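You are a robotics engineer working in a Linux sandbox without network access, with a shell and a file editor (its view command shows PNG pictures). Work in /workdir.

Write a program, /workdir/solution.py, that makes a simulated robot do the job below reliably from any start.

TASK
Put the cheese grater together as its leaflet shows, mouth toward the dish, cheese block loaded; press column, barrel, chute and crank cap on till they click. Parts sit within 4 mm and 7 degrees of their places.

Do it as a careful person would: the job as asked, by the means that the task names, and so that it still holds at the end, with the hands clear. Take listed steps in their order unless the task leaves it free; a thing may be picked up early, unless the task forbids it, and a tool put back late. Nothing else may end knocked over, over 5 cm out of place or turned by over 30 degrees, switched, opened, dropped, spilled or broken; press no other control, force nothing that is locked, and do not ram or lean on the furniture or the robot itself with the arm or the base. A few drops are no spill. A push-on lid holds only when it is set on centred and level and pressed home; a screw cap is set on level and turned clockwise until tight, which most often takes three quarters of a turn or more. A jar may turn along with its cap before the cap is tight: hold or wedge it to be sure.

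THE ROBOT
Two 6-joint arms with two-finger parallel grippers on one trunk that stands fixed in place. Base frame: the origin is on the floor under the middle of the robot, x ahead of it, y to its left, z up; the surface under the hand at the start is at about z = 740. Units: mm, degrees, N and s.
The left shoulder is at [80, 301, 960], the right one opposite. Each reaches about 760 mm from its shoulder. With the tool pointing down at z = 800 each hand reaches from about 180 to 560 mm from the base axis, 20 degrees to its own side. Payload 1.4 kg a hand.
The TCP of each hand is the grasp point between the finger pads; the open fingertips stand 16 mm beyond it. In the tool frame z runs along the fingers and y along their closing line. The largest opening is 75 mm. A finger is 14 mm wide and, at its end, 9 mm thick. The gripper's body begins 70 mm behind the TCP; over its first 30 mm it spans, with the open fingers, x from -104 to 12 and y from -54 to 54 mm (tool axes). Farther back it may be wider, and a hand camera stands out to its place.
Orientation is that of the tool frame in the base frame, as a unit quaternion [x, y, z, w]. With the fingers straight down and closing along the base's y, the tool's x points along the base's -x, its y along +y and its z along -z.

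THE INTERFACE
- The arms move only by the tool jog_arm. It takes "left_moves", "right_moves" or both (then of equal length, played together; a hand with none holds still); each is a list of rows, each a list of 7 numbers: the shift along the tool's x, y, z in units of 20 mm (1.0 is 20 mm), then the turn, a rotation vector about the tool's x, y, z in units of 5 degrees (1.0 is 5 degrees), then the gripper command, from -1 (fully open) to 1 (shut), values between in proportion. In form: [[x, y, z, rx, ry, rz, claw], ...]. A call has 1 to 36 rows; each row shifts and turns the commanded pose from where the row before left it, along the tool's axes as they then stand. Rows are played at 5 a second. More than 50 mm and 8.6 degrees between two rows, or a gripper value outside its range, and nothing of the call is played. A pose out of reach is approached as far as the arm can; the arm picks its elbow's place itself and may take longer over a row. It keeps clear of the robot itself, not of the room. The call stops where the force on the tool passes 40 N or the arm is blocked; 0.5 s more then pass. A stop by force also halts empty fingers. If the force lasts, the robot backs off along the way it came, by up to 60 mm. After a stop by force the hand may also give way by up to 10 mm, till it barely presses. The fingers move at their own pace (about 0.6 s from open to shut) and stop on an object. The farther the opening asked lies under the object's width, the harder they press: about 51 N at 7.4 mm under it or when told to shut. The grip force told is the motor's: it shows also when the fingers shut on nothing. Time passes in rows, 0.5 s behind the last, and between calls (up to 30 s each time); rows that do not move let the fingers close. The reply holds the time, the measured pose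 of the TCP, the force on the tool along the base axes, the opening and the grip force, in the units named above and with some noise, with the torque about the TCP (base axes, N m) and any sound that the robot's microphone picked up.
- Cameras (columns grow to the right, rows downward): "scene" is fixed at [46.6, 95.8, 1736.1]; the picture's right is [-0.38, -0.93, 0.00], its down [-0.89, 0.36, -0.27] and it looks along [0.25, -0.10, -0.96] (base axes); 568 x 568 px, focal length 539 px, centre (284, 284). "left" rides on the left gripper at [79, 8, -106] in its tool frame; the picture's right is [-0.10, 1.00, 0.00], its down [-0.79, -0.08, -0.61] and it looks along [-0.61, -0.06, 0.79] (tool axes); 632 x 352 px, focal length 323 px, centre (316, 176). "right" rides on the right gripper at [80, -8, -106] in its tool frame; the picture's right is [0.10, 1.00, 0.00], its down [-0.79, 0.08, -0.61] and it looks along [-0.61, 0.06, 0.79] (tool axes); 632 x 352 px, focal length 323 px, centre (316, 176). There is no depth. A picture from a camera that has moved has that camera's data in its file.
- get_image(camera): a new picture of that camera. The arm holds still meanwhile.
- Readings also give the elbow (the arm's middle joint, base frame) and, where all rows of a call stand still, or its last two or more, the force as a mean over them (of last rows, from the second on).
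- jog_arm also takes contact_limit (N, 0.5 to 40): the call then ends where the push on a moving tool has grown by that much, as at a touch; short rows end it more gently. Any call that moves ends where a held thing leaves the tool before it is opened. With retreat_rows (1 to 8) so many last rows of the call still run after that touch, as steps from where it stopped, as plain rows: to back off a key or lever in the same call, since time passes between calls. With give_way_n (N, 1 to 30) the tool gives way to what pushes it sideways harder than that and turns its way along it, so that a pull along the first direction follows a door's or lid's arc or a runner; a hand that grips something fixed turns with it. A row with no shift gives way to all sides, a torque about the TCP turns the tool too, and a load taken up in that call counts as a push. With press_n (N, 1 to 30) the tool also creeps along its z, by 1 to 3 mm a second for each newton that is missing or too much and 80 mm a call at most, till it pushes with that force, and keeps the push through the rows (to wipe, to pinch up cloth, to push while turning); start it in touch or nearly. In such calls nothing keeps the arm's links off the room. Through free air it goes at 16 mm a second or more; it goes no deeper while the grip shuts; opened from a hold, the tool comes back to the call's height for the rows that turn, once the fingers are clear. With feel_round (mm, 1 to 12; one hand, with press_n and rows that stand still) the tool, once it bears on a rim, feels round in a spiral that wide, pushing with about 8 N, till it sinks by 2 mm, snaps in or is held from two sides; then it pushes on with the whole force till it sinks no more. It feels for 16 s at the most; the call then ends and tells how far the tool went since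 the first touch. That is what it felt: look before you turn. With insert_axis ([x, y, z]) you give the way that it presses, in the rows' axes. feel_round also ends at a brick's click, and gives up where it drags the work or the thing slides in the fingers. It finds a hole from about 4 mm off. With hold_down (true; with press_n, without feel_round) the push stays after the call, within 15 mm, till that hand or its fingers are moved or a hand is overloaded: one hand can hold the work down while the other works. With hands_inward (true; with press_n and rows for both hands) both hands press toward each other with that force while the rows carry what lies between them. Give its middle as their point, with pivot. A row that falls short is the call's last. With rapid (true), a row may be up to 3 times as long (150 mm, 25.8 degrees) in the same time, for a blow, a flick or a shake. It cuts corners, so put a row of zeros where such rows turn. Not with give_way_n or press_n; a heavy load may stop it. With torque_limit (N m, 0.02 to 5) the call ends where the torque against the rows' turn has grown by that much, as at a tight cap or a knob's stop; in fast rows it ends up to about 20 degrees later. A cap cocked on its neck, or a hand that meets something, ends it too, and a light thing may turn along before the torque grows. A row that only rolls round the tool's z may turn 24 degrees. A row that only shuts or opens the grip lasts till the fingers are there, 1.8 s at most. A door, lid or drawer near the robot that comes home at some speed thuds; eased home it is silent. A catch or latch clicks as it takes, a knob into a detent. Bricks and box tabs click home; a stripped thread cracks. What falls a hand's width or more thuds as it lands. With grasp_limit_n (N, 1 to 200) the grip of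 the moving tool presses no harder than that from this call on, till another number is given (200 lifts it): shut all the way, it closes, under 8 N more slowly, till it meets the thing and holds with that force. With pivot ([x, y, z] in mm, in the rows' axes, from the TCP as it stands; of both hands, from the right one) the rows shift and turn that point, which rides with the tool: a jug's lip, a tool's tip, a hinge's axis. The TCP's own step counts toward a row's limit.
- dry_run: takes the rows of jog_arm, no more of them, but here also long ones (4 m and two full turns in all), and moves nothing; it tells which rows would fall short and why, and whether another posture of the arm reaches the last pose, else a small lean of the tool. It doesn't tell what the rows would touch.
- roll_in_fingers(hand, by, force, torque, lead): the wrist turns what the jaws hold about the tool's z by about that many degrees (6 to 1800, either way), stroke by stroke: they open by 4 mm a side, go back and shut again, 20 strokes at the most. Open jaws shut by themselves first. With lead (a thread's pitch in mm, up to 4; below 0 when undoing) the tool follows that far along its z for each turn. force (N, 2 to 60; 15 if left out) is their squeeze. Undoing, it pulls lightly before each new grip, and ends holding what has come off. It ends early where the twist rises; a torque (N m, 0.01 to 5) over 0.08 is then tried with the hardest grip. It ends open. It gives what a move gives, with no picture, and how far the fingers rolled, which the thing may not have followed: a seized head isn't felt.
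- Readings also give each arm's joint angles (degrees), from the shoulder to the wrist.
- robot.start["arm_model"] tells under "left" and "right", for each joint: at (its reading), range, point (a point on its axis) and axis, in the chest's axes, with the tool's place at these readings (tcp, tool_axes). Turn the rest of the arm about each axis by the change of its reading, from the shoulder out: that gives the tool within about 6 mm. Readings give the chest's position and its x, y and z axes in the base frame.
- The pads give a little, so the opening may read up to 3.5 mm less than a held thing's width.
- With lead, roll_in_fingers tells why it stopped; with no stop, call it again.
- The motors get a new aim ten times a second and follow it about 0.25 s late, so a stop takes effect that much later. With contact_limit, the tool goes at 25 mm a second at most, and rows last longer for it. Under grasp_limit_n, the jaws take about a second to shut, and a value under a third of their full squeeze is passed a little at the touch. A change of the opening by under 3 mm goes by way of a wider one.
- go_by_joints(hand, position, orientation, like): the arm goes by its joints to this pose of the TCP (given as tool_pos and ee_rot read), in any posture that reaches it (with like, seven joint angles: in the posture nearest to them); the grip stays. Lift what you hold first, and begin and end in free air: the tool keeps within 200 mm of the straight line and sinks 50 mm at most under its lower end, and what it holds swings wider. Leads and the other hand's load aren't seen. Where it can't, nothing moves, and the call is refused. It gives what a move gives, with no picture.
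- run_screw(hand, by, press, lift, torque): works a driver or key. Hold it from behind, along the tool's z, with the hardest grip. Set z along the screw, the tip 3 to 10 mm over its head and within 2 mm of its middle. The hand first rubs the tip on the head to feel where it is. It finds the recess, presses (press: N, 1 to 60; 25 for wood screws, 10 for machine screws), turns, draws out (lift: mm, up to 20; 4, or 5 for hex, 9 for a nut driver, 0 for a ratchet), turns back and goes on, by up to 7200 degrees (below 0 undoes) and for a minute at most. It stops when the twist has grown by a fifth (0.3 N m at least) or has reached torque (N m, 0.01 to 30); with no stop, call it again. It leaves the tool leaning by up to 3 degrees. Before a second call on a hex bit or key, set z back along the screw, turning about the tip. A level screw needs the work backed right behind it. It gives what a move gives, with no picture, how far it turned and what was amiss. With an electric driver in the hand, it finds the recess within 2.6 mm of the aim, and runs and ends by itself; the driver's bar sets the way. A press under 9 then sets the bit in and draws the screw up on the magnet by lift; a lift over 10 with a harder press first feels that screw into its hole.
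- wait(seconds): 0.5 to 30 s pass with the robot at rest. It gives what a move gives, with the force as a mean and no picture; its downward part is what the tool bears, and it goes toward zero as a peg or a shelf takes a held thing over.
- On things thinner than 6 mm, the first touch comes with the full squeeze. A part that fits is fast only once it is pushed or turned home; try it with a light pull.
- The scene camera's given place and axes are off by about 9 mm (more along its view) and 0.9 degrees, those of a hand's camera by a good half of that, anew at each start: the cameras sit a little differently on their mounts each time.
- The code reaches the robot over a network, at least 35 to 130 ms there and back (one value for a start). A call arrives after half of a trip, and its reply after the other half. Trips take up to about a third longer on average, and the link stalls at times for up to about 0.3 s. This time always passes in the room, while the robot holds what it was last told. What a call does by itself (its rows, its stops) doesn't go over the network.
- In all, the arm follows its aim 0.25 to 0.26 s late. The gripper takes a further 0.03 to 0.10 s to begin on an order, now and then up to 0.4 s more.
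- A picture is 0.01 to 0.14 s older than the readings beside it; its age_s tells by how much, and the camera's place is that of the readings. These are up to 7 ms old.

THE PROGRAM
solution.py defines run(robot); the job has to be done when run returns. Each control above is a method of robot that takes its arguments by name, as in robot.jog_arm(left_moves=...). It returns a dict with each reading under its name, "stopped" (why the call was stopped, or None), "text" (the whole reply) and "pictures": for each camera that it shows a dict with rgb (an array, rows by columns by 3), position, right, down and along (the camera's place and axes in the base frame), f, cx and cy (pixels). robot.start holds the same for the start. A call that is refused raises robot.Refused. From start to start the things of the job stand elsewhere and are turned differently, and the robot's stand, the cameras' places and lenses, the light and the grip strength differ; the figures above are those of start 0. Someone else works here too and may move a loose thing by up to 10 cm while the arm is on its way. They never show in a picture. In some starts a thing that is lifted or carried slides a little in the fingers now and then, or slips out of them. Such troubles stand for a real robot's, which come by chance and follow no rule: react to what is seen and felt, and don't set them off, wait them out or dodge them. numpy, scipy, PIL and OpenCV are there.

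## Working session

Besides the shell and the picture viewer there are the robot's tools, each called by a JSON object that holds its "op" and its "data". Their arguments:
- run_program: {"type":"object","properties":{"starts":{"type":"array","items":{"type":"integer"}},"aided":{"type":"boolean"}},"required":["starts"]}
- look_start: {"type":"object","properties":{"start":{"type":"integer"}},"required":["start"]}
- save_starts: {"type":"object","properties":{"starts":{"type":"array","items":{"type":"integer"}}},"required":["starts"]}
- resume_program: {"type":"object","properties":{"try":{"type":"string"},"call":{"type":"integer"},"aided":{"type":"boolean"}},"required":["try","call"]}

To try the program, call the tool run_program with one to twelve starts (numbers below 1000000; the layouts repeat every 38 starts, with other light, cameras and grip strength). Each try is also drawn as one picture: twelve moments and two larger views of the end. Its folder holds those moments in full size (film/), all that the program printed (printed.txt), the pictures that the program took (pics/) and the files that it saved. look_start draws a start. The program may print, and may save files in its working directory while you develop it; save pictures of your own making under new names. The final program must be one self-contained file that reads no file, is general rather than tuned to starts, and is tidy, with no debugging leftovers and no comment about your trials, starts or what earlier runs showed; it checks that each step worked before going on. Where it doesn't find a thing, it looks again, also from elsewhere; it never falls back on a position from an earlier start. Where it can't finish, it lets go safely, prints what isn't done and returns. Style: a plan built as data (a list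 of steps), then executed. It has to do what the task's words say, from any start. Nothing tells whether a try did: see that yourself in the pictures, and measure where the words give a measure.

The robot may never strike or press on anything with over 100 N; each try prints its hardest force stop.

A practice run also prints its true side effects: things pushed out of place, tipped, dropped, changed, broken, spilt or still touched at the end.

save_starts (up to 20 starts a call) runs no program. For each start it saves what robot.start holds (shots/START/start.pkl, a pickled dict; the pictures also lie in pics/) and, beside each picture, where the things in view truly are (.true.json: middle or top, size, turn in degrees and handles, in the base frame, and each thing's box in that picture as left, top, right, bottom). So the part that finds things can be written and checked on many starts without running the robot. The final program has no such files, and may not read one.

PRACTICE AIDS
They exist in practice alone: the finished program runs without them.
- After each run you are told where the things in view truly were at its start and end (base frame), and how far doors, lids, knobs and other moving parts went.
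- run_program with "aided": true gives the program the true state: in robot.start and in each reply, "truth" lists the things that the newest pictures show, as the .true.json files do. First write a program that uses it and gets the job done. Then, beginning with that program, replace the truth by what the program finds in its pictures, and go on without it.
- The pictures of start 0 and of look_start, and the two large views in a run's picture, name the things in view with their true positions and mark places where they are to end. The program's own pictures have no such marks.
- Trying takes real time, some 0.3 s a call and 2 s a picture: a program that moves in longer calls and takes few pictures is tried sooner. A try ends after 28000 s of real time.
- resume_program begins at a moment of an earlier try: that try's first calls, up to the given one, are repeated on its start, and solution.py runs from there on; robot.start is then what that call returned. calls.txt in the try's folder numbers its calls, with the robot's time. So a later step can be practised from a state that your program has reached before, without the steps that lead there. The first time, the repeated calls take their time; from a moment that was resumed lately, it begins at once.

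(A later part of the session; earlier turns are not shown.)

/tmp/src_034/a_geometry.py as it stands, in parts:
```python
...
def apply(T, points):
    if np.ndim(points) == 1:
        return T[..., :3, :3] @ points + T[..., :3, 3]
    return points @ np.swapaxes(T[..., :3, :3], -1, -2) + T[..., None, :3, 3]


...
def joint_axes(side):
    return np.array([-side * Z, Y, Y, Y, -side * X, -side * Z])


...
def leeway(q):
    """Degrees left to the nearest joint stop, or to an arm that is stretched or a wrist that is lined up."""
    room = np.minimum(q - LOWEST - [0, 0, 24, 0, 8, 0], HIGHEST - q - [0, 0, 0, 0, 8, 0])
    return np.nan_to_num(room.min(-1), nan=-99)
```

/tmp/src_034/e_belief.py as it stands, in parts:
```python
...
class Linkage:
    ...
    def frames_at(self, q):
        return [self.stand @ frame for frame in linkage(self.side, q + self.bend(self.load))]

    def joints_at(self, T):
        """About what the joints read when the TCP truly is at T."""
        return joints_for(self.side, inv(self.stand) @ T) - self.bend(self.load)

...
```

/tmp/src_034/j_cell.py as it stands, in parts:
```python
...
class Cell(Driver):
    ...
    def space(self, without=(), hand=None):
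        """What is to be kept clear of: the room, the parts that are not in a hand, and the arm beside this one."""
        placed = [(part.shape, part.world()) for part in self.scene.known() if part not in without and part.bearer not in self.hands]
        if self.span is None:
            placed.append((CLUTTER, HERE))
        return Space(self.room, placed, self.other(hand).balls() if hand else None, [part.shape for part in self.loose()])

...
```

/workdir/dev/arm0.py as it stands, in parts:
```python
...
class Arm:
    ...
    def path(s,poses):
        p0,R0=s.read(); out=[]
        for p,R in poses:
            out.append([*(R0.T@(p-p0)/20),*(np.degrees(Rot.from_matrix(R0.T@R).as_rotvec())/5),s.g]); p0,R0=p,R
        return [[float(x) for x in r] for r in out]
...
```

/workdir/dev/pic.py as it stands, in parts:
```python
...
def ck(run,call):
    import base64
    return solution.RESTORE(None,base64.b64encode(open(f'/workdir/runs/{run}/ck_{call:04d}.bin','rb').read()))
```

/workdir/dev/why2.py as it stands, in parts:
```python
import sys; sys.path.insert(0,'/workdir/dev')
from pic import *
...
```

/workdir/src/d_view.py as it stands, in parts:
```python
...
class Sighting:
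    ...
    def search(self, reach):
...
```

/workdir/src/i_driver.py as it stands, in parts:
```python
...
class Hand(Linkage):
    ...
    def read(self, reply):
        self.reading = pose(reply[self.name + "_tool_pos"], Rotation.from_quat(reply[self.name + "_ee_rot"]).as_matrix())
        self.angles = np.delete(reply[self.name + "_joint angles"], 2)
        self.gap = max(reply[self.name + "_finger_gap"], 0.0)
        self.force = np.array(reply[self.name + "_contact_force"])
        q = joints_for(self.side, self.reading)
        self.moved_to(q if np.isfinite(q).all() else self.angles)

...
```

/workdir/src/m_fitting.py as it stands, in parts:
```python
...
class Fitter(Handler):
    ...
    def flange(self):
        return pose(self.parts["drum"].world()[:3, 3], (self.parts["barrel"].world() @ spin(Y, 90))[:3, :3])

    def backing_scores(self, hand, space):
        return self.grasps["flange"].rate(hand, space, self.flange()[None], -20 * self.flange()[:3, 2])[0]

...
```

View /workdir/view/a.png

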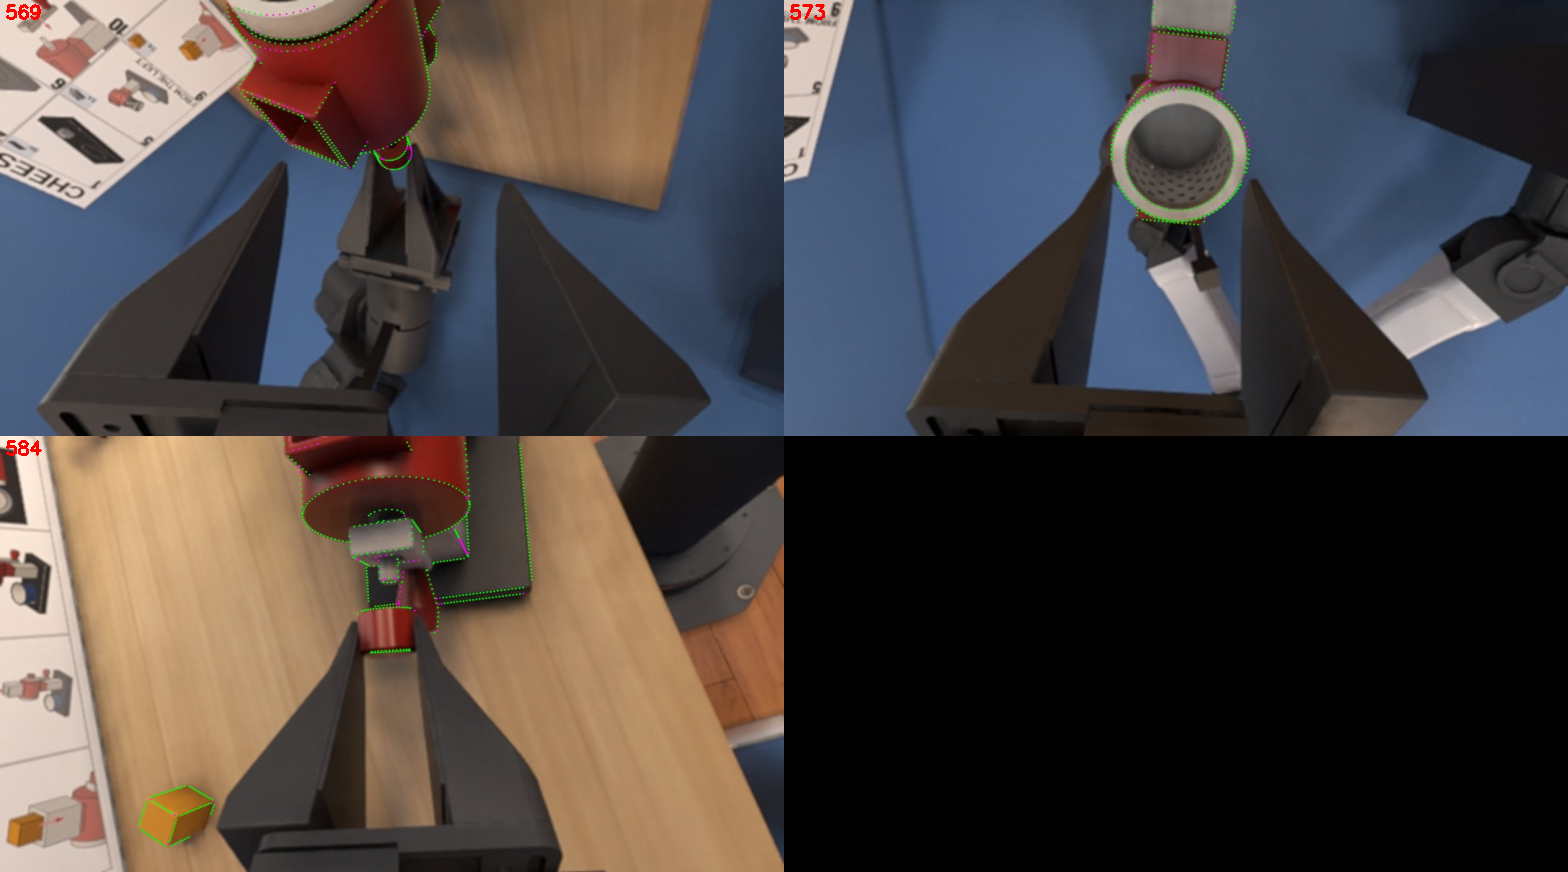

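View /workdir/runs/035_start246/film/09_1025s.png

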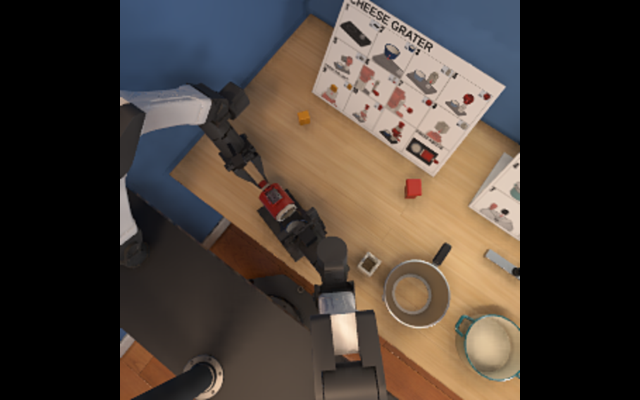

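```bash
cd /workdir; cat src/g_space.py | sed -n 1,110p; awk -F'[][ ]' '$2>=876 && $2<925' runs/035_start246/log.txt | grep "slide r\|heard\|PRESS" | sed 's/  */ /g' | cut -c1-150; awk -F'[][ ]' '$2>=612 && $2<626' runs/035_start246/log.txt | grep "slide r" | sed 's/.*lag//' | tr '\n' ' '
```

```text
# ---------------------------------------------------------------- free space
# The arm and the hand are sets of balls (x, y, z, radius).

OPEN = 75.0
LINK_BALLS = {
    1: [(0, 0, z, 48) for z in (60, 130, 200)],
    2: [(0, 0, 0, 62)] + [(-60, 0, z, 44) for z in (20, 70, 120, 170, 220)],
    3: [(0, 0, 0, 48), (0, 0, 40, 42), (0, 0, 74, 42), (-50, 0, 74, 42)],
}
PALM_BALLS = np.array([(x, y, -85, 20) for x in (-89, -60, -31, -3) for y in (-45, -15, 15, 45)]
                      + [(-44, 0, z, 38) for z in (-115, -145)] + [(-84, 0, -120, 22)]
                      + [(x, 0, -113, 15) for x in (10, 35, 60)] + [(85 + 7 * k, y, -114 + 5.5 * k, 19) for k in (-1, 1) for y in (-13, 13)], float)


def block_balls(end, far, thickness):
    """Balls that fill a block of a finger from its end back, and small ones along the edges of that end."""
    big, small = thickness / 2, thickness / 6
    inside = np.linspace(7.5 - big, far + big, int((7.5 - far) / big / 1.4) + 1)
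    along = np.linspace(7.5 - small, far + small, int((7.5 - far) / 13) + 2)
    return ([(x, big, end - big, big) for x in inside] + [(x, thickness - small, end - small, small) for x in along]
            + [(far + small, y, end - small, small) for y in (small + 1, big)])


FINGER_BALLS = np.array([(x, 4.5, 11.5, 4.5) for x in (3, -3)] + [(x, 4.5, -7, 4.5) for x in (3, -7, -17, -27)]
                        + [(3, 4.5, z, 4.5) for z in range(-15, -60, -9)]
                        + block_balls(5.7, -32, 9) + block_balls(-12.6, -52, 18) + block_balls(-32.5, -82, 24.5)
                        + [(x, 12, -60, 12) for x in np.linspace(-4.5, -94, 6)])


def finger_balls(gap):
    return np.vstack([(FINGER_BALLS + (0, gap / 2, 0, 0)) * (1, side, 1, 1) for side in (1, -1)])


def carried(T, balls):
    balls = np.asarray(balls, float)
    centres = apply(T, balls[:, :3])
    return np.concatenate([centres, np.broadcast_to(balls[:, 3:], centres.shape[:-1] + (1,))], -1)


def arm_balls(frames, extra):
    """The balls of the links, of the palm and of what else rides with the tool."""
    links = [carried(frames[link], balls) for link, balls in LINK_BALLS.items()]
    return np.concatenate(links + [carried(frames[-1], np.vstack([PALM_BALLS, extra]))], -2)


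class Room:
    """The table and what stands round it. Until they are seen, the wall and the leaflet are taken to be near."""

    def __init__(self):
        self.wall, self.leaflet, self.mill = 420.0, 580.0, -180.0
        self.borders = {BLUE: np.zeros((0, 3)), PALE: np.zeros((0, 3))}

    def study(self, view, camera, things):
        """Measures where the table's wood meets the blue wall and the white leaflet, leaving out these things."""
        colours = np.where(view.blocked | view.silhouette(view.screens + things), -1, view.colours.astype(int))
        wood = cv2.morphologyEx(np.uint8(colours == WOOD), cv2.MORPH_OPEN, np.ones((9, 9)))
        if camera[2, 3] < TABLE + 250:
            return
        for colour in self.borders:
            _, labels, sizes, _ = cv2.connectedComponentsWithStats(np.uint8(colours == colour))
            large = np.uint8((sizes[labels, cv2.CC_STAT_AREA] > 5000) & (labels > 0))
            points = on_level(view, camera, np.argwhere(wood & grown(large, 5))[:, ::-1], TABLE)
            x, y, _ = points.T
            chosen = (y > 350) & (x > 250) & (x < 700) if colour == BLUE else (x > 540) & (y > -130) & (y < 400)
            self.borders[colour] = np.vstack([self.borders[colour], points[chosen]])
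        if self.seen(BLUE):
            self.wall = np.median(self.borders[BLUE][:, 1])
        if self.seen(PALE):
            self.leaflet = np.percentile(self.borders[PALE][:, 0], 30)

    def seen(self, colour):
        return len(self.borders[colour]) > (300 if colour == BLUE else 600)

    def distance(self, points):
        x, y, z = np.moveaxis(points, -1, 0)
        ramp = (self.leaflet - x) * 0.89 + (z - TABLE) * 0.45
        return np.min([self.wall - 6 - y, np.maximum(ramp - 6, z - TABLE - 275), np.maximum(y - self.mill, z - TABLE - 105),
                       np.maximum(x - 172, z - 880), np.hypot(x, y) - 70], 0)


class Space:
    """Tells how far sets of balls keep from the room, from some parts and from other balls; `shaky` shapes get a wider berth."""

    def __init__(self, room, placed, balls=None, shaky=()):
        self.room, self.balls, self.shaky = room, balls, shaky
        self.placed = [(shape, inv(there), apply(there, shape.middle)) for shape, there in placed]
        self.top = max((apply(there, shape.corners)[:, 2].max() for shape, there in placed), default=TABLE)

    def clearance(self, balls, enough=20.0, table=True):
        flat = balls.reshape(-1, 4)
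        centres, (x, y, z, radii) = flat[:, :3], flat.T.copy()
        gaps = np.minimum(self.room.distance(centres), z - TABLE if table else np.inf) - radii
        low = np.flatnonzero(z - radii < self.top + enough)
        x, y, z, reach = x[low], y[low], z[low], radii[low] + enough
        for shape, into, (a, b, c) in self.placed:
            near = low[(x - a) ** 2 + (y - b) ** 2 + (z - c) ** 2 < (1.25 * shape.radius + reach) ** 2]
            gap = shape.distance(apply(into, centres[near])) - radii[near]
            gaps[near] = np.minimum(gaps[near], gap - np.clip(0.75 * gap, 0, 3.5 * (shape in self.shaky)))
        if self.balls is not None:
            big = self.balls[self.balls[:, 3] > 7]
            gaps = np.minimum(gaps, (cdist(big[:, :3], centres) - big[:, 3:]).min(0) - radii - 12)
        return np.minimum(gaps.reshape(balls.shape[:-1]).min(-1), enough)


def joint_line(a, b, degrees):
    return np.linspace(a, b, int(np.abs((b - a) * (1.5, 1.5, 1.2, 0.8, 0.6, 0.5)).max() / degrees) + 2)


def find_route(clearance, start, goal, rng, margin):
    """Joint angles to pass through, found by growing a tree from either end; `clearance` rates arrays of them.
[880 1183s] slide r short 0.5 left 0.5 push 0.0 res 2.6 side [-0.1 0. 0.9] F [-2.1 -2.1 1.6] lag [ 0.2 0.1 -0.4 0.7 0.7 -0. ]
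[881 1184s] slide r short -0.9 left -0.8 push 1.0 res 2.9 side [-0.5 0.1 -0.5] F [-1.2 -2.7 0.2] lag [ 0.2 -0.2 -0.1 -0.8 0.6 0.1]
[882 1185s] slide r short -2.4 left -1.5 push 0.0 res 8.6 side [-0.8 0.2 -0.6] F [-3.7 -7.9 4. ] lag [ 0.1 0.2 -0.1 -0.6 0.4 0.9]
[891 1194s] PRESS lined cap left 10.9 [ 0.1 -0.5 10.9 -0.1 -0. -0.2] F [ 2.3 1.5 -1.4] clicks 4 2
[896 1199s] PRESS touched cap left 3.9 [0.3 0.1 3.9 0.5 0.3 0.5] F [-0.6 0.4 0.8] clicks 4 2
[900 1203s] PRESS engaged cap left 1.3 [-0.2 -0.3 0.4 0.2 0.6 0. ] F [4. 7.9 1. ] clicks 4 2
[901 1204s] slide r short -0.9 left -0.5 push 2.0 res 5.2 side [-0.2 0.1 -1. ] F [-1.8 -4.9 -0.7] lag [ 0.1 -0.3 0. -1.1 -0. 0.9]
[902 1205s] slide r short -1.5 left 0.0 push 3.5 res 12.6 side [ 0.1 -0. -0.4] F [ -6.5 -11.4 5.7] lag [ 0.3 0.2 -0.1 -1.5 -0.4 0.9]
[903 1206s] slide r short -1.3 left -0.4 push 5.0 res 8.1 side [ 0. 0. -0.5] F [-0.6 -8.2 2.9] lag [ 0.3 -0.2 0.1 -1.6 0.8 1. ]
[904 1207s] slide r short -1.4 left 0.1 push 6.5 res 12.4 side [-0.4 0.1 -0.7] F [ -5.8 -11.3 2.3] lag [ 0.3 0.3 -0.4 -2.3 0.6 1. ]
[905 1208s] text: heard: snap | stops so far: 2, the hardest at 42 N
[905 1208s] slide r short -2.2 left 0.1 push 8.0 res 17.8 side [-0.4 0.1 -0.3] F [ -7.9 -16.4 7.4] lag [ 0.6 -0.2 -0.3 -1.6 1.1 0.8]
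[905 1208s] PRESS finished cap left 0.3 [ 0.2 -0.3 -0.6 0.1 0.1 0.7] F [-1.3 8.5 0.5] clicks 5 2
[908 1211s] PRESS relaxed cap left 1.1 [ 0.4 -0.8 1. -0. 0.2 1. ] F [1.5 2.8 2. ] clicks 5 2
 [ 0.1  0.1  0.3 -1.7 -0.4  0.5]  [-0.   0.  -0.1 -1.5 -0.3  0.5]  [ 0.   0.3 -0.1 -2.2 -0.8  0.5]  [-0.1  0.3 -0.2 -2.5 -0.6  0.5]  [ 0.1  0.1 -0.3 -2.5 -0.7  0.3]  [ 0.2  0.2 -0.5 -2.7 -0.5  0.4]  [ 0.4 -0.1 -0.5 -3.   0.7  0.2]  [ 0.5  0.1 -0.7 -3.1  0.8 -0.9]  [ 0.5  0.3 -0.7 -3.6  0.7 -1. ]  [ 0.5  0.3 -0.8 -3.9  0.5 -0.8]  [ 0.5  0.2 -0.8 -4.2  0.6 -0.8]  [ 0.7  0.3 -1.  -4.3 -0.2 -0.9] 
```

```bash
cd /workdir; sed -n 60,132p src/a_geometry.py; cat > /tmp/d5.py <<'E'
import sys,re; sys.path.insert(0,'/workdir/dev')
from pic import *
os.chdir('/tmp')
for d in sorted(glob.glob('/workdir/runs/03[45]_start*')):
    run=os.path.basename(d); L=open(d+'/log.txt').read()
    m=re.search(r'\[(\d+) \d+s\] STEP put the cap',L)
    if not m: continue
    c=ck(run,int(m[1]))
    seg=L[L.index('PRESS engaged cap'):]; seg=seg[:seg.index('PRESS finished')]
    sl=re.findall(r'slide (.) short \S+ left \S+ push (\S+) res (\S+)',seg)
    if not sl: continue
    h=c.hands[sl[1][0]=='r']; s=c.backing_scores(h,c.space()); k=s.argmax(); T=c.flange()@c.grasps['flange'].poses[k]; q=h.joints_at(T)
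    fr=h.frames_at(q); here=apply(T,16*Z); way=c.flange()[:3,2]
    lev=np.array([np.cross(F[:3,:3]@a,here-F[:3,3]) for F,a in zip(fr,joint_axes(h.side))])
    print(run[-3:],h.name[0],f'{s.max():.0f}','q',q.round(),'lee',round(float(leeway(q))),'toolz',T[2,2].round(1),'x',T[2,0].round(1),'lever',(lev@way).round(),'push',sl[-1][1],'res cap/back',sl[-2][2],sl[-1][2])
E
export OMP_NUM_THREADS=1; python /tmp/d5.py
```

```text
    A[:3, 3:] = np.radians(np.cross(p, R.T).T)
    return A


def standing(x, y, yaw):
    return shift(x, y, TABLE) @ spin(Z, yaw)


def yaw_of(T):
    return np.degrees(np.arctan2(T[..., 1, 0], T[..., 0, 0]))


def lean_of(T):
    return np.degrees(np.arccos(np.clip(T[..., 2, 2], -1, 1)))


def spokes(count):
    return apply(spin(Z, np.arange(count) * 360 / count), X)


def grid(*axes):
    return np.stack(np.meshgrid(*axes, indexing="ij"), -1).reshape(-1, len(axes))


# ---------------------------------------------------------------- the arms' linkage

SIDES = {"left": 1, "right": -1}
LOWEST = np.array([-148.0, -88, 2, -88, 2, -118])
HIGHEST = np.array([173.0, 118, 175, 88, 178, 118])
UPPER_ARM, FOREARM, WRIST, HAND = np.array([[0, 0, 264], [-60, 0, 245], [0, 0, 74], [44, 0, 166.3]])


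def shoulder(side):
    return np.array([60.0, 300.0 * side, 960.0])


def joint_axes(side):
    return np.array([-side * Z, Y, Y, Y, -side * X, -side * Z])


def linkage(side, q):
    """The frames of the six joints and of the TCP at these joint angles."""
    T, frames = HERE, []
    angles = np.moveaxis(q - np.array([0, 0, 0, 0, 90, 0]), -1, 0)
    for link, axis, angle in zip((shoulder(side), 20 * X, UPPER_ARM, FOREARM, WRIST, 0 * X), joint_axes(side), angles):
        T = T @ pose(link, turning(np.multiply.outer(angle, axis)))
        frames.append(T)
    return frames + [T @ pose(HAND)]


def joints_for(side, T):
    """The joint angles that put the TCP at T; not a number where it is out of reach."""
    wrist = apply(T, -HAND) - shoulder(side)
    swing = np.arctan2(wrist[..., 1], wrist[..., 0])
    M = turning(np.multiply.outer(-np.degrees(swing), Z)) @ T[..., :3, :3]
    lean = np.arcsin(np.clip(-M[..., 1, 2], -1, 1))
    pitch = (np.arctan2(M[..., 0, 2], M[..., 2, 2]) + 1) % (2 * np.pi) - 1
    roll = np.arctan2(M[..., 1, 0], M[..., 1, 1])
    out = norm(wrist[..., :2], axis=-1) - 20 - WRIST[2] * np.sin(pitch)
    up = wrist[..., 2] - WRIST[2] * np.cos(pitch)
    a, b = norm(UPPER_ARM), norm(FOREARM)
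    cosine = (out ** 2 + up ** 2 - a * a - b * b) / (2 * a * b)
    bend = np.arccos(np.where(np.abs(cosine) < 1, cosine, np.nan))
    lift = np.arctan2(out, up) - np.arctan2(b * np.sin(bend), a + b * cosine)
    elbow = bend - np.arctan2(FOREARM[0], FOREARM[2])
    angles = [-side * swing, lift, elbow, pitch - lift - elbow, np.pi / 2 - side * lean, -side * roll]
    return np.degrees(np.stack(angles, -1))


def leeway(q):
    """Degrees left to the nearest joint stop, or to an arm that is stretched or a wrist that is lined up."""
    room = np.minimum(q - LOWEST - [0, 0, 24, 0, 8, 0], HIGHEST - q - [0, 0, 0, 0, 8, 0])
    return np.nan_to_num(room.min(-1), nan=-99)
191 l 28 q [  8.  21. 118.  26.  30. -73.] lee 20 toolz -0.5 x -0.9 lever [ 333.  -11.  -54.  -33. -123.   -0.] push 11.0 res cap/back 7.7 10.2
196 l 31 q [ 35.  10. 138. -15.  44. -34.] lee 34 toolz -0.5 x -0.9 lever [ 239.  -54. -207. -106.  -74.   -0.] push 6.5 res cap/back 8.2 8.7
197 l 30 q [-6. 47. 96. 45. 31. 85.] lee 21 toolz -0.5 x 0.9 lever [396.   8.  21.   9. -52.   0.] push 16.0 res cap/back 22.2 23.3
200 l 26 q [  7.  33. 121.  18.  33.  93.] lee 23 toolz -0.5 x 0.9 lever [329.  -3. -17.  -7. -53.  -0.] push 5.0 res cap/back 10.3 6.3
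201 r 30 q [ 34.  18. 129. -15.  52. -29.] lee 42 toolz -0.5 x -0.9 lever [ 244.  -65. -241. -123.  -59.   -0.] push 6.5 res cap/back 8.7 9.1
206 l 24 q [13. 46. 66. 65. 90. 77.] lee 23 toolz -1.0 x 0.0 lever [ 447.   20.   59.   53. -178.   -0.] push 3.5 res cap/back 2.9 5.3
207 r 30 q [30. 64. 61. 43. 31. 99.] lee 19 toolz -0.5 x 0.9 lever [501.  -8. -24. -15. -52.   0.] push 20.0 res cap/back 17.0 18.0
209 l 28 q [  2.  11. 135.  -1.  41. -45.] lee 31 toolz -0.5 x -0.9 lever [ 268.  -37. -151.  -81.  -95.   -0.] push 9.5 res cap/back 8.4 10.3
223 r 26 q [ 39.  56.  59.  38.  32. -62.] lee 22 toolz -0.5 x -0.9 lever [ 499.  -32.  -67.  -51. -114.   -0.] push 6.5 res cap/back 8.2 10.2
227 l 28 q [ 14.  12. 131.  21.  33. -75.] lee 23 toolz -0.5 x -0.9 lever [ 281.  -16.  -64.  -36. -121.    0.] push 8.0 res cap/back 9.0 9.9
240 l 30 q [ 15.  30. 104.  38.  30. -75.] lee 20 toolz -0.5 x -0.9 lever [ 378.   -8.  -35.  -22. -126.    0.] push 2.0 res cap/back 8.6 4.0
241 l 28 q [  9.  17. 125.  28.  33. -72.] lee 23 toolz -0.5 x -0.9 lever [ 309.  -13.  -51.  -29. -124.   -0.] push 6.5 res cap/back 9.5 8.9
242 r 32 q [ 42.  34. 117. -38.  49. -18.] lee 39 toolz -0.3 x -0.9 lever [ 270.  -41. -213.  -86.  -24.   -0.] push 5.0 res cap/back 9.2 7.0
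246 r 32 q [ 43.  23. 143. -59.  59. -10.] lee 29 toolz -0.3 x -1.0 lever [ 164.  -73. -281.  -95.  -14.   -0.] push 18.5 res cap/back 20.4 36.6
254 l 30 q [ 22.  18. 124.  12.  36. -58.] lee 26 toolz -0.5 x -0.9 lever [ 315.  -27. -101.  -57. -111.    0.] push 9.5 res cap/back 7.7 10.2
259 l 29 q [ 12.  24. 114.  27.  31. -74.] lee 21 toolz -0.5 x -0.9 lever [ 346.  -11.  -41.  -25. -125.   -0.] push 5.0 res cap/back 10.5 8.9
260 l 28 q [  8.   9. 135.   7.  34. -60.] lee 24 toolz -0.5 x -0.9 lever [ 271.  -26. -104.  -58. -110.    0.] push 6.5 res cap/back 11.9 10.2
```

```bash
cd /workdir; awk -F'[][ ]' '$2>=722 && $2<752 || $2>=891 && $2<906' runs/035_start246/log.txt | grep "slide \|heard\|PRESS\|LOOK" | sed 's/lag.*//; s/  */ /g' | cut -c1-150; grep "SEATED crank\|SEATED drum\|SEATED cap\|MOVED" runs/035_start246/log.txt | cut -c1-220; ls runs/035_start246/look_0[789]* | xargs -n1 basename | tr '\n' ' '
```

```text
[724 992s] slide r short -0.6 left -0.6 push 0.0 res 2.6 side [ 0.4 -0.1 1.3] F [-2. -2.2 2.2] 
[725 994s] slide r short -1.5 left -1.1 push 1.0 res 5.0 side [ 0.6 -0.2 0.6] F [-1.2 -4.9 1.7] 
[726 994s] slide r short -2.0 left -1.1 push 0.0 res 8.0 side [ 0.2 -0. 0.8] F [-3.7 -7.3 5.8] 
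[730 998s] LOOK l foot:0.79/133/0 column:0.62/30/0 drum:0.48/18/0 barrel:0.67/124/7 cheese:0.78/100/7 crank:0.60/49/3 cap:0.74/49/1 | miss [] lost []
[733 1002s] PRESS lined cap left 12.1 [ 0.1 -0.3 12.1 -0. 0.2 -0.3] F [ 3.6 1.1 -1.2] clicks 3 1
[734 1003s] slide l short 10.9 left 11.0 push 0.0 res 3.2 side [-0.1 0. -0.7] F [ 3.5 2.4 -1.8] 
[735 1004s] slide l short 9.0 left 9.0 push 0.0 res 2.1 side [-0.5 0.1 -0.5] F [ 3.7 1.2 -1.9] 
[736 1005s] slide l short 6.7 left 6.7 push 0.0 res 2.6 side [ 0.4 -0.1 0.6] F [ 2.9 1.9 -0.1] 
[737 1006s] slide l short 5.4 left 5.4 push 0.0 res 0.1 side [-0.1 0. -0.5] F [ 1.8 -0.4 -1.3] 
[738 1007s] slide l short 3.9 left 3.9 push 0.0 res 1.8 side [ 0. -0. 0.4] F [ 3.7 0.9 -1. ] 
[738 1007s] PRESS touched cap left 3.9 [ 0. -0.4 3.9 -0.5 -0.1 -0.1] F [ 3.7 0.9 -1. ] clicks 3 1
[739 1008s] slide l short 1.7 left 1.8 push 0.0 res 2.7 side [ 0.4 -0.1 0.4] F [1.2 2.5 1.1] 
[740 1009s] slide l short 1.0 left 1.4 push 0.0 res 5.5 side [ 0.1 -0. 0. ] F [ 2.8 4.9 -0.3] 
[741 1010s] slide l short 0.6 left 0.8 push 1.5 res 3.7 side [ 0.5 -0.1 0.2] F [-1.5 4.2 1.7] 
[742 1011s] slide l short 0.6 left 0.8 push 2.0 res 3.8 side [ 0.4 -0.1 0.1] F [-2.2 4.5 0. ] 
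[743 1012s] slide l short 1.1 left 1.1 push 2.0 res -0.0 side [ 0.6 -0.1 -0.2] F [-3.5 0.9 -0.9] 
[743 1012s] PRESS engaged cap left 1.1 [ 0.6 -0.2 1.1 -0.5 -0.2 0.4] F [-3.5 0.9 -0.9] clicks 3 1
[744 1013s] slide l short 1.7 left 1.7 push 2.0 res 2.3 side [-0.5 0.1 -0.1] F [ 3.3 1.5 -1.7] 
[744 1013s] slide r short -1.0 left -0.9 push 2.0 res 3.0 side [ 0.4 -0.1 -0.8] F [-0.2 -3.1 0.3] 
[745 1014s] slide l short 0.7 left 0.7 push 3.5 res 2.4 side [ 0.3 -0.1 0.2] F [-1.9 3. 0.3] 
[745 1014s] slide r short -1.2 left -0.1 push 3.5 res 10.0 side [ 0.4 -0.1 -0.4] F [-5.3 -8.9 4.7] 
[746 1015s] slide l short 0.2 left 0.2 push 5.0 res 2.6 side [ 0.4 -0.1 0.2] F [-2.2 3.3 0.6] 
[746 1015s] slide r short -1.5 left -0.6 push 5.0 res 8.7 side [ 0.5 -0.1 -1.2] F [-3.6 -8. -0.1] 
[747 1016s] slide l short -0.5 left 0.1 push 6.5 res 6.6 side [ 0.3 -0.1 0.1] F [4.1 5.7 1.3] 
[747 1016s] slide r short -2.1 left -0.2 push 6.5 res 15.3 side [ 0.5 -0.1 -0.9] F [ -6.9 -14. 5.1] 
[748 1017s] slide l short -1.0 left -0.4 push 8.0 res 6.5 side [ 0.3 -0.1 -0. ] F [ 0.2 6.7 -0.6] 
[748 1017s] slide r short -2.4 left -0.4 push 8.0 res 15.9 side [ 0.3 -0.1 -0.7] F [ -3.8 -15.4 5.8] 
[749 1018s] slide l short -1.4 left -0.4 push 9.5 res 9.4 side [ 0.9 -0.2 0.2] F [3.6 8.8 2.1] 
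[749 1018s] slide r short -2.5 left -0.2 push 9.5 res 17.6 side [ 0.6 -0.2 -0.7] F [ -6.4 -16.5 8.4] 
[750 1019s] slide l short -2.2 left -0.2 push 11.0 res 12.6 side [ 0.5 -0.1 -0.2] F [ 2.9 12.3 2.1] 
[750 1019s] slide r short -2.4 left 0.5 push 11.0 res 21.7 side [-0.2 0. -0.3] F [ -8.8 -20.1 9.1] 
[751 1020s] slide l short -2.6 left -0.1 push 12.5 res 16.6 side [ 0.6 -0.2 -0.2] F [ 5.4 15.7 2.7] 
[751 1020s] slide r short -2.7 left 0.4 push 12.5 res 23.3 side [-0.2 0.1 -1.2] F [ -9.2 -21.7 4.6] 
[891 1194s] PRESS lined cap left 10.9 [ 0.1 -0.5 10.9 -0.1 -0. -0.2] F [ 2.3 1.5 -1.4] clicks 4 2
[892 1195s] slide l short 9.7 left 9.7 push 0.0 res 1.4 side [-0.9 0.2 0.5] F [1.6 1. 0.4] 
[893 1196s] slide l short 7.8 left 8.0 push 0.0 res 3.3 side [-0.5 0.1 1.1] F [ 2.8 2.7 -0.3] 
[894 1197s] slide l short 6.1 left 6.1 push 0.0 res 2.3 side [ 0.5 -0.1 0.4] F [ 3.4 1.5 -1.4] 
[895 1198s] slide l short 4.3 left 4.3 push 0.0 res 1.0 side [ 0.5 -0.1 0.2] F [ 2. 0.5 -0.3] 
[896 1199s] slide l short 3.9 left 3.9 push 0.0 res 0.2 side [ 0.3 -0.1 -0.1] F [-0.6 0.4 0.8] 
[896 1199s] PRESS touched cap left 3.9 [0.3 0.1 3.9 0.5 0.3 0.5] F [-0.6 0.4 0.8] clicks 4 2
[897 1200s] slide l short 2.5 left 2.5 push 0.0 res 2.1 side [-0.5 0.1 0.2] F [ 2.3 1.6 -1.9] 
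[898 1201s] slide l short 1.5 left 1.9 push 0.0 res 4.9 side [-0.6 0.1 0.8] F [ 3.8 4.1 -0.7] 
[899 1202s] slide l short 1.0 left 1.7 push 0.0 res 7.0 side [-0.7 0.2 0.7] F [3.7 6.3 0.4] 
[900 1203s] slide l short 0.4 left 1.3 push 1.5 res 8.7 side [-0.5 0.1 0.4] F [4. 7.9 1. ] 
[900 1203s] PRESS engaged cap left 1.3 [-0.2 -0.3 0.4 0.2 0.6 0. ] F [4. 7.9 1. ] clicks 4 2
[901 1204s] slide l short 0.8 left 0.8 push 2.0 res 2.5 side [-0.2 0.1 0.1] F [-3.2 3.4 1.6] 
[901 1204s] slide r short -0.9 left -0.5 push 2.0 res 5.2 side [-0.2 0.1 -1. ] F [-1.8 -4.9 -0.7] 
[902 1205s] slide l short 0.6 left 1.3 push 3.5 res 6.6 side [ 0.3 -0.1 0.4] F [1.9 6.3 2.1] 
[902 1205s] slide r short -1.5 left 0.0 push 3.5 res 12.6 side [ 0.1 -0. -0.4] F [ -6.5 -11.4 5.7] 
[903 1206s] slide l short 0.5 left 1.2 push 5.0 res 7.7 side [ 0.2 -0.1 -0. ] F [ 3.6 7. -0.1] 
[903 1206s] slide r short -1.3 left -0.4 push 5.0 res 8.1 side [ 0. 0. -0.5] F [-0.6 -8.2 2.9] 
[904 1207s] slide l short -0.2 left 0.7 push 6.5 res 7.3 side [ 0.2 -0.1 0.5] F [-1.5 7.9 3. ] 
[904 1207s] slide r short -1.4 left 0.1 push 6.5 res 12.4 side [-0.4 0.1 -0.7] F [ -5.8 -11.3 2.3] 
[905 1208s] text: heard: snap | stops so far: 2, the hardest at 42 N
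[905 1208s] slide l short -0.6 left 0.3 push 8.0 res 7.9 side [ 0.4 -0.1 0. ] F [-1.3 8.5 0.5] 
[905 1208s] slide r short -2.2 left 0.1 push 8.0 res 17.8 side [-0.4 0.1 -0.3] F [ -7.9 -16.4 7.4] 
[905 1208s] PRESS finished cap left 0.3 [ 0.2 -0.3 -0.6 0.1 0.1 0.7] F [-1.3 8.5 0.5] clicks 5 2
[395 526s] MOVED drum 380 [348.0, 108.0, 860.0] 165.0 -> 395 [351.0, 117.0, 861.0] 165.0 tilt 91
[395 526s] SEATED drum True False [ 0.4  0.2  0.2 -0.7 -0.6  0. ] truth@395 [351.0, 117.0, 861.0] yaw 165.0 tilt 91 z [832.0, 889.0] | truth@395 [349.0, 111.0, 856.0] yaw 75.0 tilt 1 z [813.0, 900.0]
[525 713s] SEATED crank True False [-0.8 -0.2  0.9  0.6  4.  -1.9] truth@525 [365.0, 160.0, 833.0] yaw -74.0 tilt 97 z [794.0, 872.0] | truth@525 [352.0, 118.0, 861.0] yaw 164.0 tilt 91 z [831.0, 890.0]
[691 941s] MOVED drum 663 [353.0, 123.0, 861.0] 166.0 -> 691 [351.0, 117.0, 860.0] 165.0 tilt 90
[691 941s] MOVED crank 663 [367.0, 166.0, 832.0] -57.0 -> 691 [365.0, 160.0, 834.0] -60.0 tilt 96
[763 1036s] MOVED crank 730 [365.0, 160.0, 833.0] -68.0 -> 763 [366.0, 166.0, 832.0] -59.0 tilt 97
[763 1036s] MOVED barrel 730 [349.0, 111.0, 856.0] 75.0 -> 763 [351.0, 117.0, 857.0] 77.0 tilt 4
[845 1129s] MOVED drum 815 [353.0, 123.0, 861.0] 167.0 -> 845 [351.0, 117.0, 860.0] 164.0 tilt 89
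[916 1219s] SEATED cap True True [ 0.1  1.4  1.5 -1.5  0.2 -0. ] truth@916 [363.0, 163.0, 860.0] yaw -14.0 tilt 91 z [845.0, 875.0] | truth@916 [352.0, 118.0, 860.0] yaw 165.0 tilt 91 z [830.0, 891.0]
look_0700.jpg look_0709.jpg look_0712.jpg look_0716.jpg look_0720.jpg look_0730.jpg look_0763.jpg look_0766.jpg look_0806.jpg look_0810.jpg look_0815.jpg look_0845.jpg look_0849.jpg look_0854.jpg look_0865.jpg look_0868.jpg look_0872.jpg look_0876.jpg look_0886.jpg look_0916.jpg look_0921.jpg look_0926.jpg look_0939.jpg look_0942.jpg look_0946.jpg look_0952.jpg look_0979.jpg look_0983.jpg look_0989.jpg look_0998.jpg 
```

```bash
cd /workdir; cat > /tmp/pinch2.py <<'E'
import glob,re,sys,numpy as np
for d in sorted(glob.glob('runs/03[3-9]_start*')):
    T=open(d+'/log.txt').read(); L=T.splitlines()
    m=re.findall(r'SEATED crank \w+ \w+ (\[[^\]]*\]) truth@\d+ \[[^\]]*\] yaw \S+ tilt (\d+).*tilt (\d+)',T)
    if not m: continue
    res=[]
    for i,l in enumerate(L):
        if 'PRESS engaged cap' in l:
            out=[];sl=[]
            for k in L[i+1:]:
                if 'PRESS' in k or 'SETBACK' in k: break
                if 'heard' in k: out.append(k.split('heard:')[1].split()[0])
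                if ' slide ' in k: sl.append(k)
            g=[re.search(r'push (\S+) res (\S+)',k).groups() for k in sl[-2:]]
            res.append(f"L{re.search(r'left (\S+)',l)[1]} {'+'.join(out)} "+(f"p{g[0][0]} r{g[0][1]}/{g[1][1]}" if len(g)==2 else ''))
    print(d[-3:],re.sub(' +',' ',m[-1][0]),m[-1][1],m[-1][2],' | '.join(res))
E
python /tmp/pinch2.py
```

```text
153 [-0.4 -0.3 -0.7 0.2 1.4 -1.6] 95 90 
160 [ 0.1 -0.1 -1.6 0.8 1.7 -3. ] 95 92 L0.1 snap p8.0 r11.8/10.2
161 [-1. -0.7 -1.8 0.8 4.7 -2. ] 96 91 L0.8 snap p9.5 r12.5/10.2
172 [-0.1 0.5 1.5 0.9 0.1 2.5] 97 92 L1.7 snap p6.5 r11.3/8.9
175 [ 0.2 -0.4 2.1 -1.2 2.1 -1.8] 99 94 L2.0 snap p6.5 r10.7/8.8
176 [ 0.2 -0.4 0.4 0.3 -1.6 -0.4] 97 94 L1.0 snap p9.5 r11.4/11.1
180 [ 0.7 0.4 2.4 -0.3 -0.4 0.2] 93 92 L0.7 snap p12.5 r20.0/11.7
181 [-0.5 -0.3 1.4 -0.6 0.1 0.4] 93 91 L2.9  
188 [ 0.1 -0.1 -0.2 1.1 1.2 -2.1] 97 90 L4.0 snap p8.0 r13.3/8.3
191 [ 0.4 -0.3 2.6 -0.6 -0.2 -0.3] 95 91 L2.0 snap p11.0 r7.7/10.2
196 [-0.3 -0.6 -1.1 1.4 3.4 -1.1] 94 90 L2.7 snap p6.5 r8.2/8.7
197 [ 0.2 0.2 -0.5 0.5 -1. -0.6] 94 90 L-0.8  p23.0 r26.9/19.2 | L1.4 snap p8.0 r12.5/10.0
200 [ 0. 0.5 1.8 0.5 -0.6 2.8] 97 90 L-0.2 snap p5.0 r10.3/6.3
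201 [-0.1 0.3 -0.2 0.1 0.8 0.9] 93 91 L0.7 snap p6.5 r8.7/9.1
206 [ 0. -0.5 -0.6 -0.2 -1.8 -0.8] 95 90 L5.7 pop+snap p3.5 r2.9/5.3
207 [-0.5 -0.6 1.8 0.3 0.2 -1.2] 96 92 L2.1 pop+snap+pop p20.0 r17.0/18.0
209 [-0.7 0.5 -2.6 -0.6 4.1 2.7] 96 90 L0.5 snap p9.5 r8.4/10.3
212 [ 0.4 -0.9 1.8 -0.2 -0.6 -1.2] 94 90 L1.3  
215 [ 0.3 -0.9 3.1 -0.5 -0.1 -1.2] 95 90 L1.4  
223 [-0.1 -0.2 1.9 0.5 -0.4 -1.6] 95 90 L2.5 snap p6.5 r8.2/10.2
227 [ 0.2 -0.6 1.6 -0.1 0.1 -0.9] 96 90 L0.7 snap p8.0 r9.0/9.9
240 [ 0.3 -0.6 0.5 0. 0. -1.5] 94 91 L1.6 snap p2.0 r8.6/4.0
241 [-0. 0.7 -0.6 -1. 1.4 1.9] 96 90 L0.2 snap p6.5 r9.5/8.9
242 [-1. -0.7 -2.6 -1.8 5.5 -1.7] 100 93 L2.7 snap p5.0 r9.2/7.0
243 [-0.4 -0. -1.6 -0.3 3.9 1.4] 97 92 L0.4  
246 [-0.8 -0.2 0.9 0.6 4. -1.9] 97 91 L1.5 pop p18.5 r20.4/36.6 | L1.1 pop p18.5 r17.8/32.2 | L1.3 snap p8.0 r7.9/17.8
249 [-0.1 -0.1 1.8 0.3 1.6 0.3] 97 90 L3.7  
254 [ 0. -0.5 2. -0.7 -0.2 -1.6] 96 91 L1.9 snap p9.5 r7.7/10.2
259 [ 0. -0.5 0.8 -0.8 0.3 -2.2] 97 90 L2.3 snap p5.0 r10.5/8.9
260 [0.2 0. 1.2 0. 0.3 0.4] 93 91 L0.4 snap p6.5 r11.9/10.2
262 [ 0.4 -0.3 0.5 -0.4 -2. 0.2] 94 90 L3.9  
263 [ 0.6 -0.3 2.5 1.1 -0.9 -1.4] 94 91 L3.4  
```

```bash
cd /workdir; awk -F'[][ ]' '$2>=420 && $2<505' runs/035_start255/log.txt | grep "slide \|heard\|PRESS\|LOOK\|feel\|held\|SEATED\|SETBACK" | sed 's/lag.*//; s/  */ /g' | cut -c1-190 | head -40; for d in runs/03[345]_start*; do echo -n "${d: -3}: "; grep -o "PRESS engaged drum left [-0-9.]*" $d/log.txt | awk '{printf "%s ",$5}'; echo -n "c "; grep -o "PRESS engaged cheese left [-0-9.]*" $d/log.txt | awk '{printf "%s ",$5}'; echo -n "; "; done; rm -f view/a.png; ls runs/035_start255/look_04[2-9]* runs/035_start255/look_05[0-2]*| xargs -n1 basename | tr '\n' ' '
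```

```text
[425 622s] LOOK l drum:0.70/172/0 foot:0.98/31/0 | miss [] lost []
[425 622s] held [ -4. -0.3 7. -126.7 0.2 -127.6]
[428 625s] PRESS lined drum left 61.1 [ -0.5 -0.3 -61.1 -0.2 0.2 -0. ] F [ 1.6 0.8 -1.9] clicks 2 0
[429 626s] slide l short 58.1 left 58.1 push 0.0 res 0.2 side [-0.7 0.1 -0.4] F [-4.1 0.8 -0.7] 
[430 627s] slide l short 56.5 left 56.5 push 0.0 res 0.7 side [-0.2 0. 1.8] F [-4.8 1.4 0.6] 
[431 628s] slide l short 56.0 left 56.0 push 0.0 res 2.1 side [-0.8 0.1 1.1] F [-0.4 2.2 1.6] 
[432 629s] slide l short 55.3 left 55.6 push 1.5 res 4.2 side [-1.1 0.2 1. ] F [2.8 3.8 0.7] 
[433 630s] slide l short 55.7 left 55.8 push 0.5 res 3.2 side [-1.1 0.2 1.2] F [3.4 2.7 2.9] 
[434 631s] slide l short 55.1 left 55.4 push 2.0 res 4.4 side [-1. 0.2 1. ] F [3.3 4. 1.2] 
[435 632s] slide l short 55.1 left 55.2 push 2.0 res 3.4 side [-0.9 0.1 0.9] F [4.8 2.7 1.2] 
[435 632s] PRESS touched drum left 55.2 [ 0.4 0.7 -55.1 -0.2 0.4 -0.5] F [4.8 2.7 1.2] clicks 2 0
[436 633s] slide l short 54.4 left 54.9 push 2.0 res 6.1 side [ 0.1 -0. 0.5] F [-1.4 6.4 2.8] 
[437 634s] slide l short 54.2 left 54.7 push 2.0 res 5.5 side [ 0.2 -0. 0.5] F [-1.2 5.8 3.4] 
[437 634s] PRESS engaged drum left 54.7 [ 0.7 0.6 -54.2 -0. 0.6 -0.4] F [-1.2 5.8 3.4] clicks 2 0
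[437 634s] PRESS finished drum left 54.7 [ 0.7 0.6 -54.2 -0. 0.6 -0.4] F [-1.2 5.8 3.4] clicks 2 0
[442 640s] PRESS relaxed drum left 54.8 [ -0.1 1.3 -54.8 0.2 1.3 -1.2] F [-3.4 1.4 2.5] clicks 2 0
[448 646s] LOOK l foot:0.97/69/0 | miss ['drum'] lost [] drum(s0.19 n144 u6 c1.00 v0.48)
[452 651s] LOOK l foot:0.98/20/0 | miss ['drum'] lost [] drum(s0.23 n118 u9 c1.00 v0.46)
[456 655s] slide l short -0.8 left -0.8 push 0.0 res -0.2 side [-0.6 0.1 -0.4] F [-4.1 0.4 0.3] 
[457 656s] slide l short -1.5 left -1.5 push 0.0 res 0.8 side [ 0.2 -0. 0.7] F [0.9 0.7 1.3] 
[458 657s] slide l short -2.8 left -2.8 push 0.0 res 0.4 side [-0.6 0.1 0.1] F [-3.5 0.9 -0.8] 
[459 658s] slide l short -3.9 left -3.9 push 0.0 res -0.3 side [-1.3 0.2 -0.5] F [ 1.6 -0.5 0.8] 
[460 660s] slide l short -5.7 left -5.7 push 0.0 res 0.9 side [-1.2 0.2 -0.6] F [ 2.2 0.6 -0.5] 
[461 660s] slide l short -7.6 left -7.6 push 0.0 res 1.3 side [-1.4 0.2 -0.6] F [ 1.6 1.1 -0.5] 
[462 662s] slide l short -9.9 left -9.9 push 0.0 res 0.4 side [-1.1 0.2 -0.5] F [ 0.7 0.3 -0.2] 
[463 663s] slide l short -12.3 left -12.3 push 0.0 res 0.3 side [-1.2 0.2 -0.5] F [ 0.5 0.2 -1.5] 
[464 664s] slide l short -13.2 left -13.2 push 0.0 res -0.0 side [-1.1 0.2 -0.6] F [ 2.6 -0.4 -0.8] 
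[465 665s] slide l short -14.8 left -14.8 push 0.0 res 0.6 side [-0.6 0.1 0.1] F [ 0.5 0.5 -0.5] 
[466 666s] slide l short -16.7 left -16.7 push 0.0 res 1.1 side [ 0.3 -0. 0.2] F [ 3.7 0.6 -1.1] 
[467 667s] slide l short -18.8 left -18.8 push 0.0 res -0.1 side [-3.2 0.5 -1.7] F [-1.6 0.1 0.1] 
[468 668s] slide l short -21.8 left -21.8 push 0.0 res 0.8 side [-0.8 0.1 0. ] F [4.6 0.1 0.7] 
[469 669s] slide l short -25.1 left -25.1 push 0.0 res 1.2 side [-1.8 0.3 -1. ] F [ 0.8 1.1 -1.5] 
[470 670s] slide l short -27.9 left -27.9 push 0.0 res 0.6 side [-1.7 0.2 -1. ] F [-2. 0.9 -0.4] 
[471 671s] slide l short -30.0 left -30.0 push 0.0 res 1.0 side [-0.8 0.1 -0.1] F [1.8 0.7 0.9] 
[472 672s] slide l short -31.8 left -31.8 push 0.0 res 0.0 side [-0.6 0.1 -0.4] F [ 2.8 -0.4 -0.5] 
[473 673s] slide l short -33.5 left -33.5 push 0.0 res 1.0 side [-0.8 0.1 -0.5] F [-1.7 1.3 -1.6] 
[474 674s] slide l short -35.5 left -35.5 push 0.0 res 0.6 side [-0.7 0.1 -0.4] F [ 1.5 0.4 -0.1] 
[475 675s] slide l short -38.1 left -38.1 push 0.0 res 0.3 side [ 0.5 -0.1 0.4] F [ 3.2 -0.2 0.2] 
[476 676s] slide l short -39.9 left -39.9 push 0.0 res 0.9 side [-2.3 0.3 -1.8] F [-3.4 1.4 -1.7] 
[477 677s] slide l short -41.3 left -41.3 push 0.0 res 0.6 side [ 0.9 -0.1 0.6] F [-3.3 1.1 1.1] 
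153: 8.8 c ; 160: 8.0 c 32.0 ; 161: 8.6 c 31.5 ; 168: 7.8 c ; 169: c ; 171: c ; 172: 9.2 c 30.8 ; 175: 9.2 c 31.6 ; 176: 8.7 c 29.5 ; 180: 8.6 c 31.3 ; 181: 8.8 c 32.0 ; 188: 8.9 c 32.1 ; 191: 9.1 c 31.9 ; 196: 8.4 c 29.9 ; 197: 8.8 c 30.9 ; 200: 8.2 c 30.4 ; 201: 9.2 c 31.3 ; 206: 7.7 c ; 207: 9.2 c ; 209: 8.5 c 31.3 ; 212: 9.0 c 31.5 ; 215: 8.6 c 31.8 ; 223: 9.2 c 31.8 ; 227: 7.9 c 32.0 ; 240: 8.8 c 30.8 ; 241: 8.8 c 31.4 ; 242: 9.1 c 32.0 ; 243: 7.9 c 32.3 ; 246: 8.8 c 30.8 ; 249: 8.4 c 31.4 ; 254: 7.7 c 31.3 ; 255: 54.7 c ; 259: 9.3 c 30.1 ; 260: 8.5 c 30.7 ; 262: 7.9 c 30.4 ; 263: 8.5 c 32.1 ; look_0425.jpg look_0448.jpg look_0452.jpg look_0491.jpg look_0494.jpg look_0497.jpg look_0500.jpg look_0502.jpg look_0505.jpg look_0508.jpg look_0511.jpg look_0514.jpg look_0526.jpg 
```

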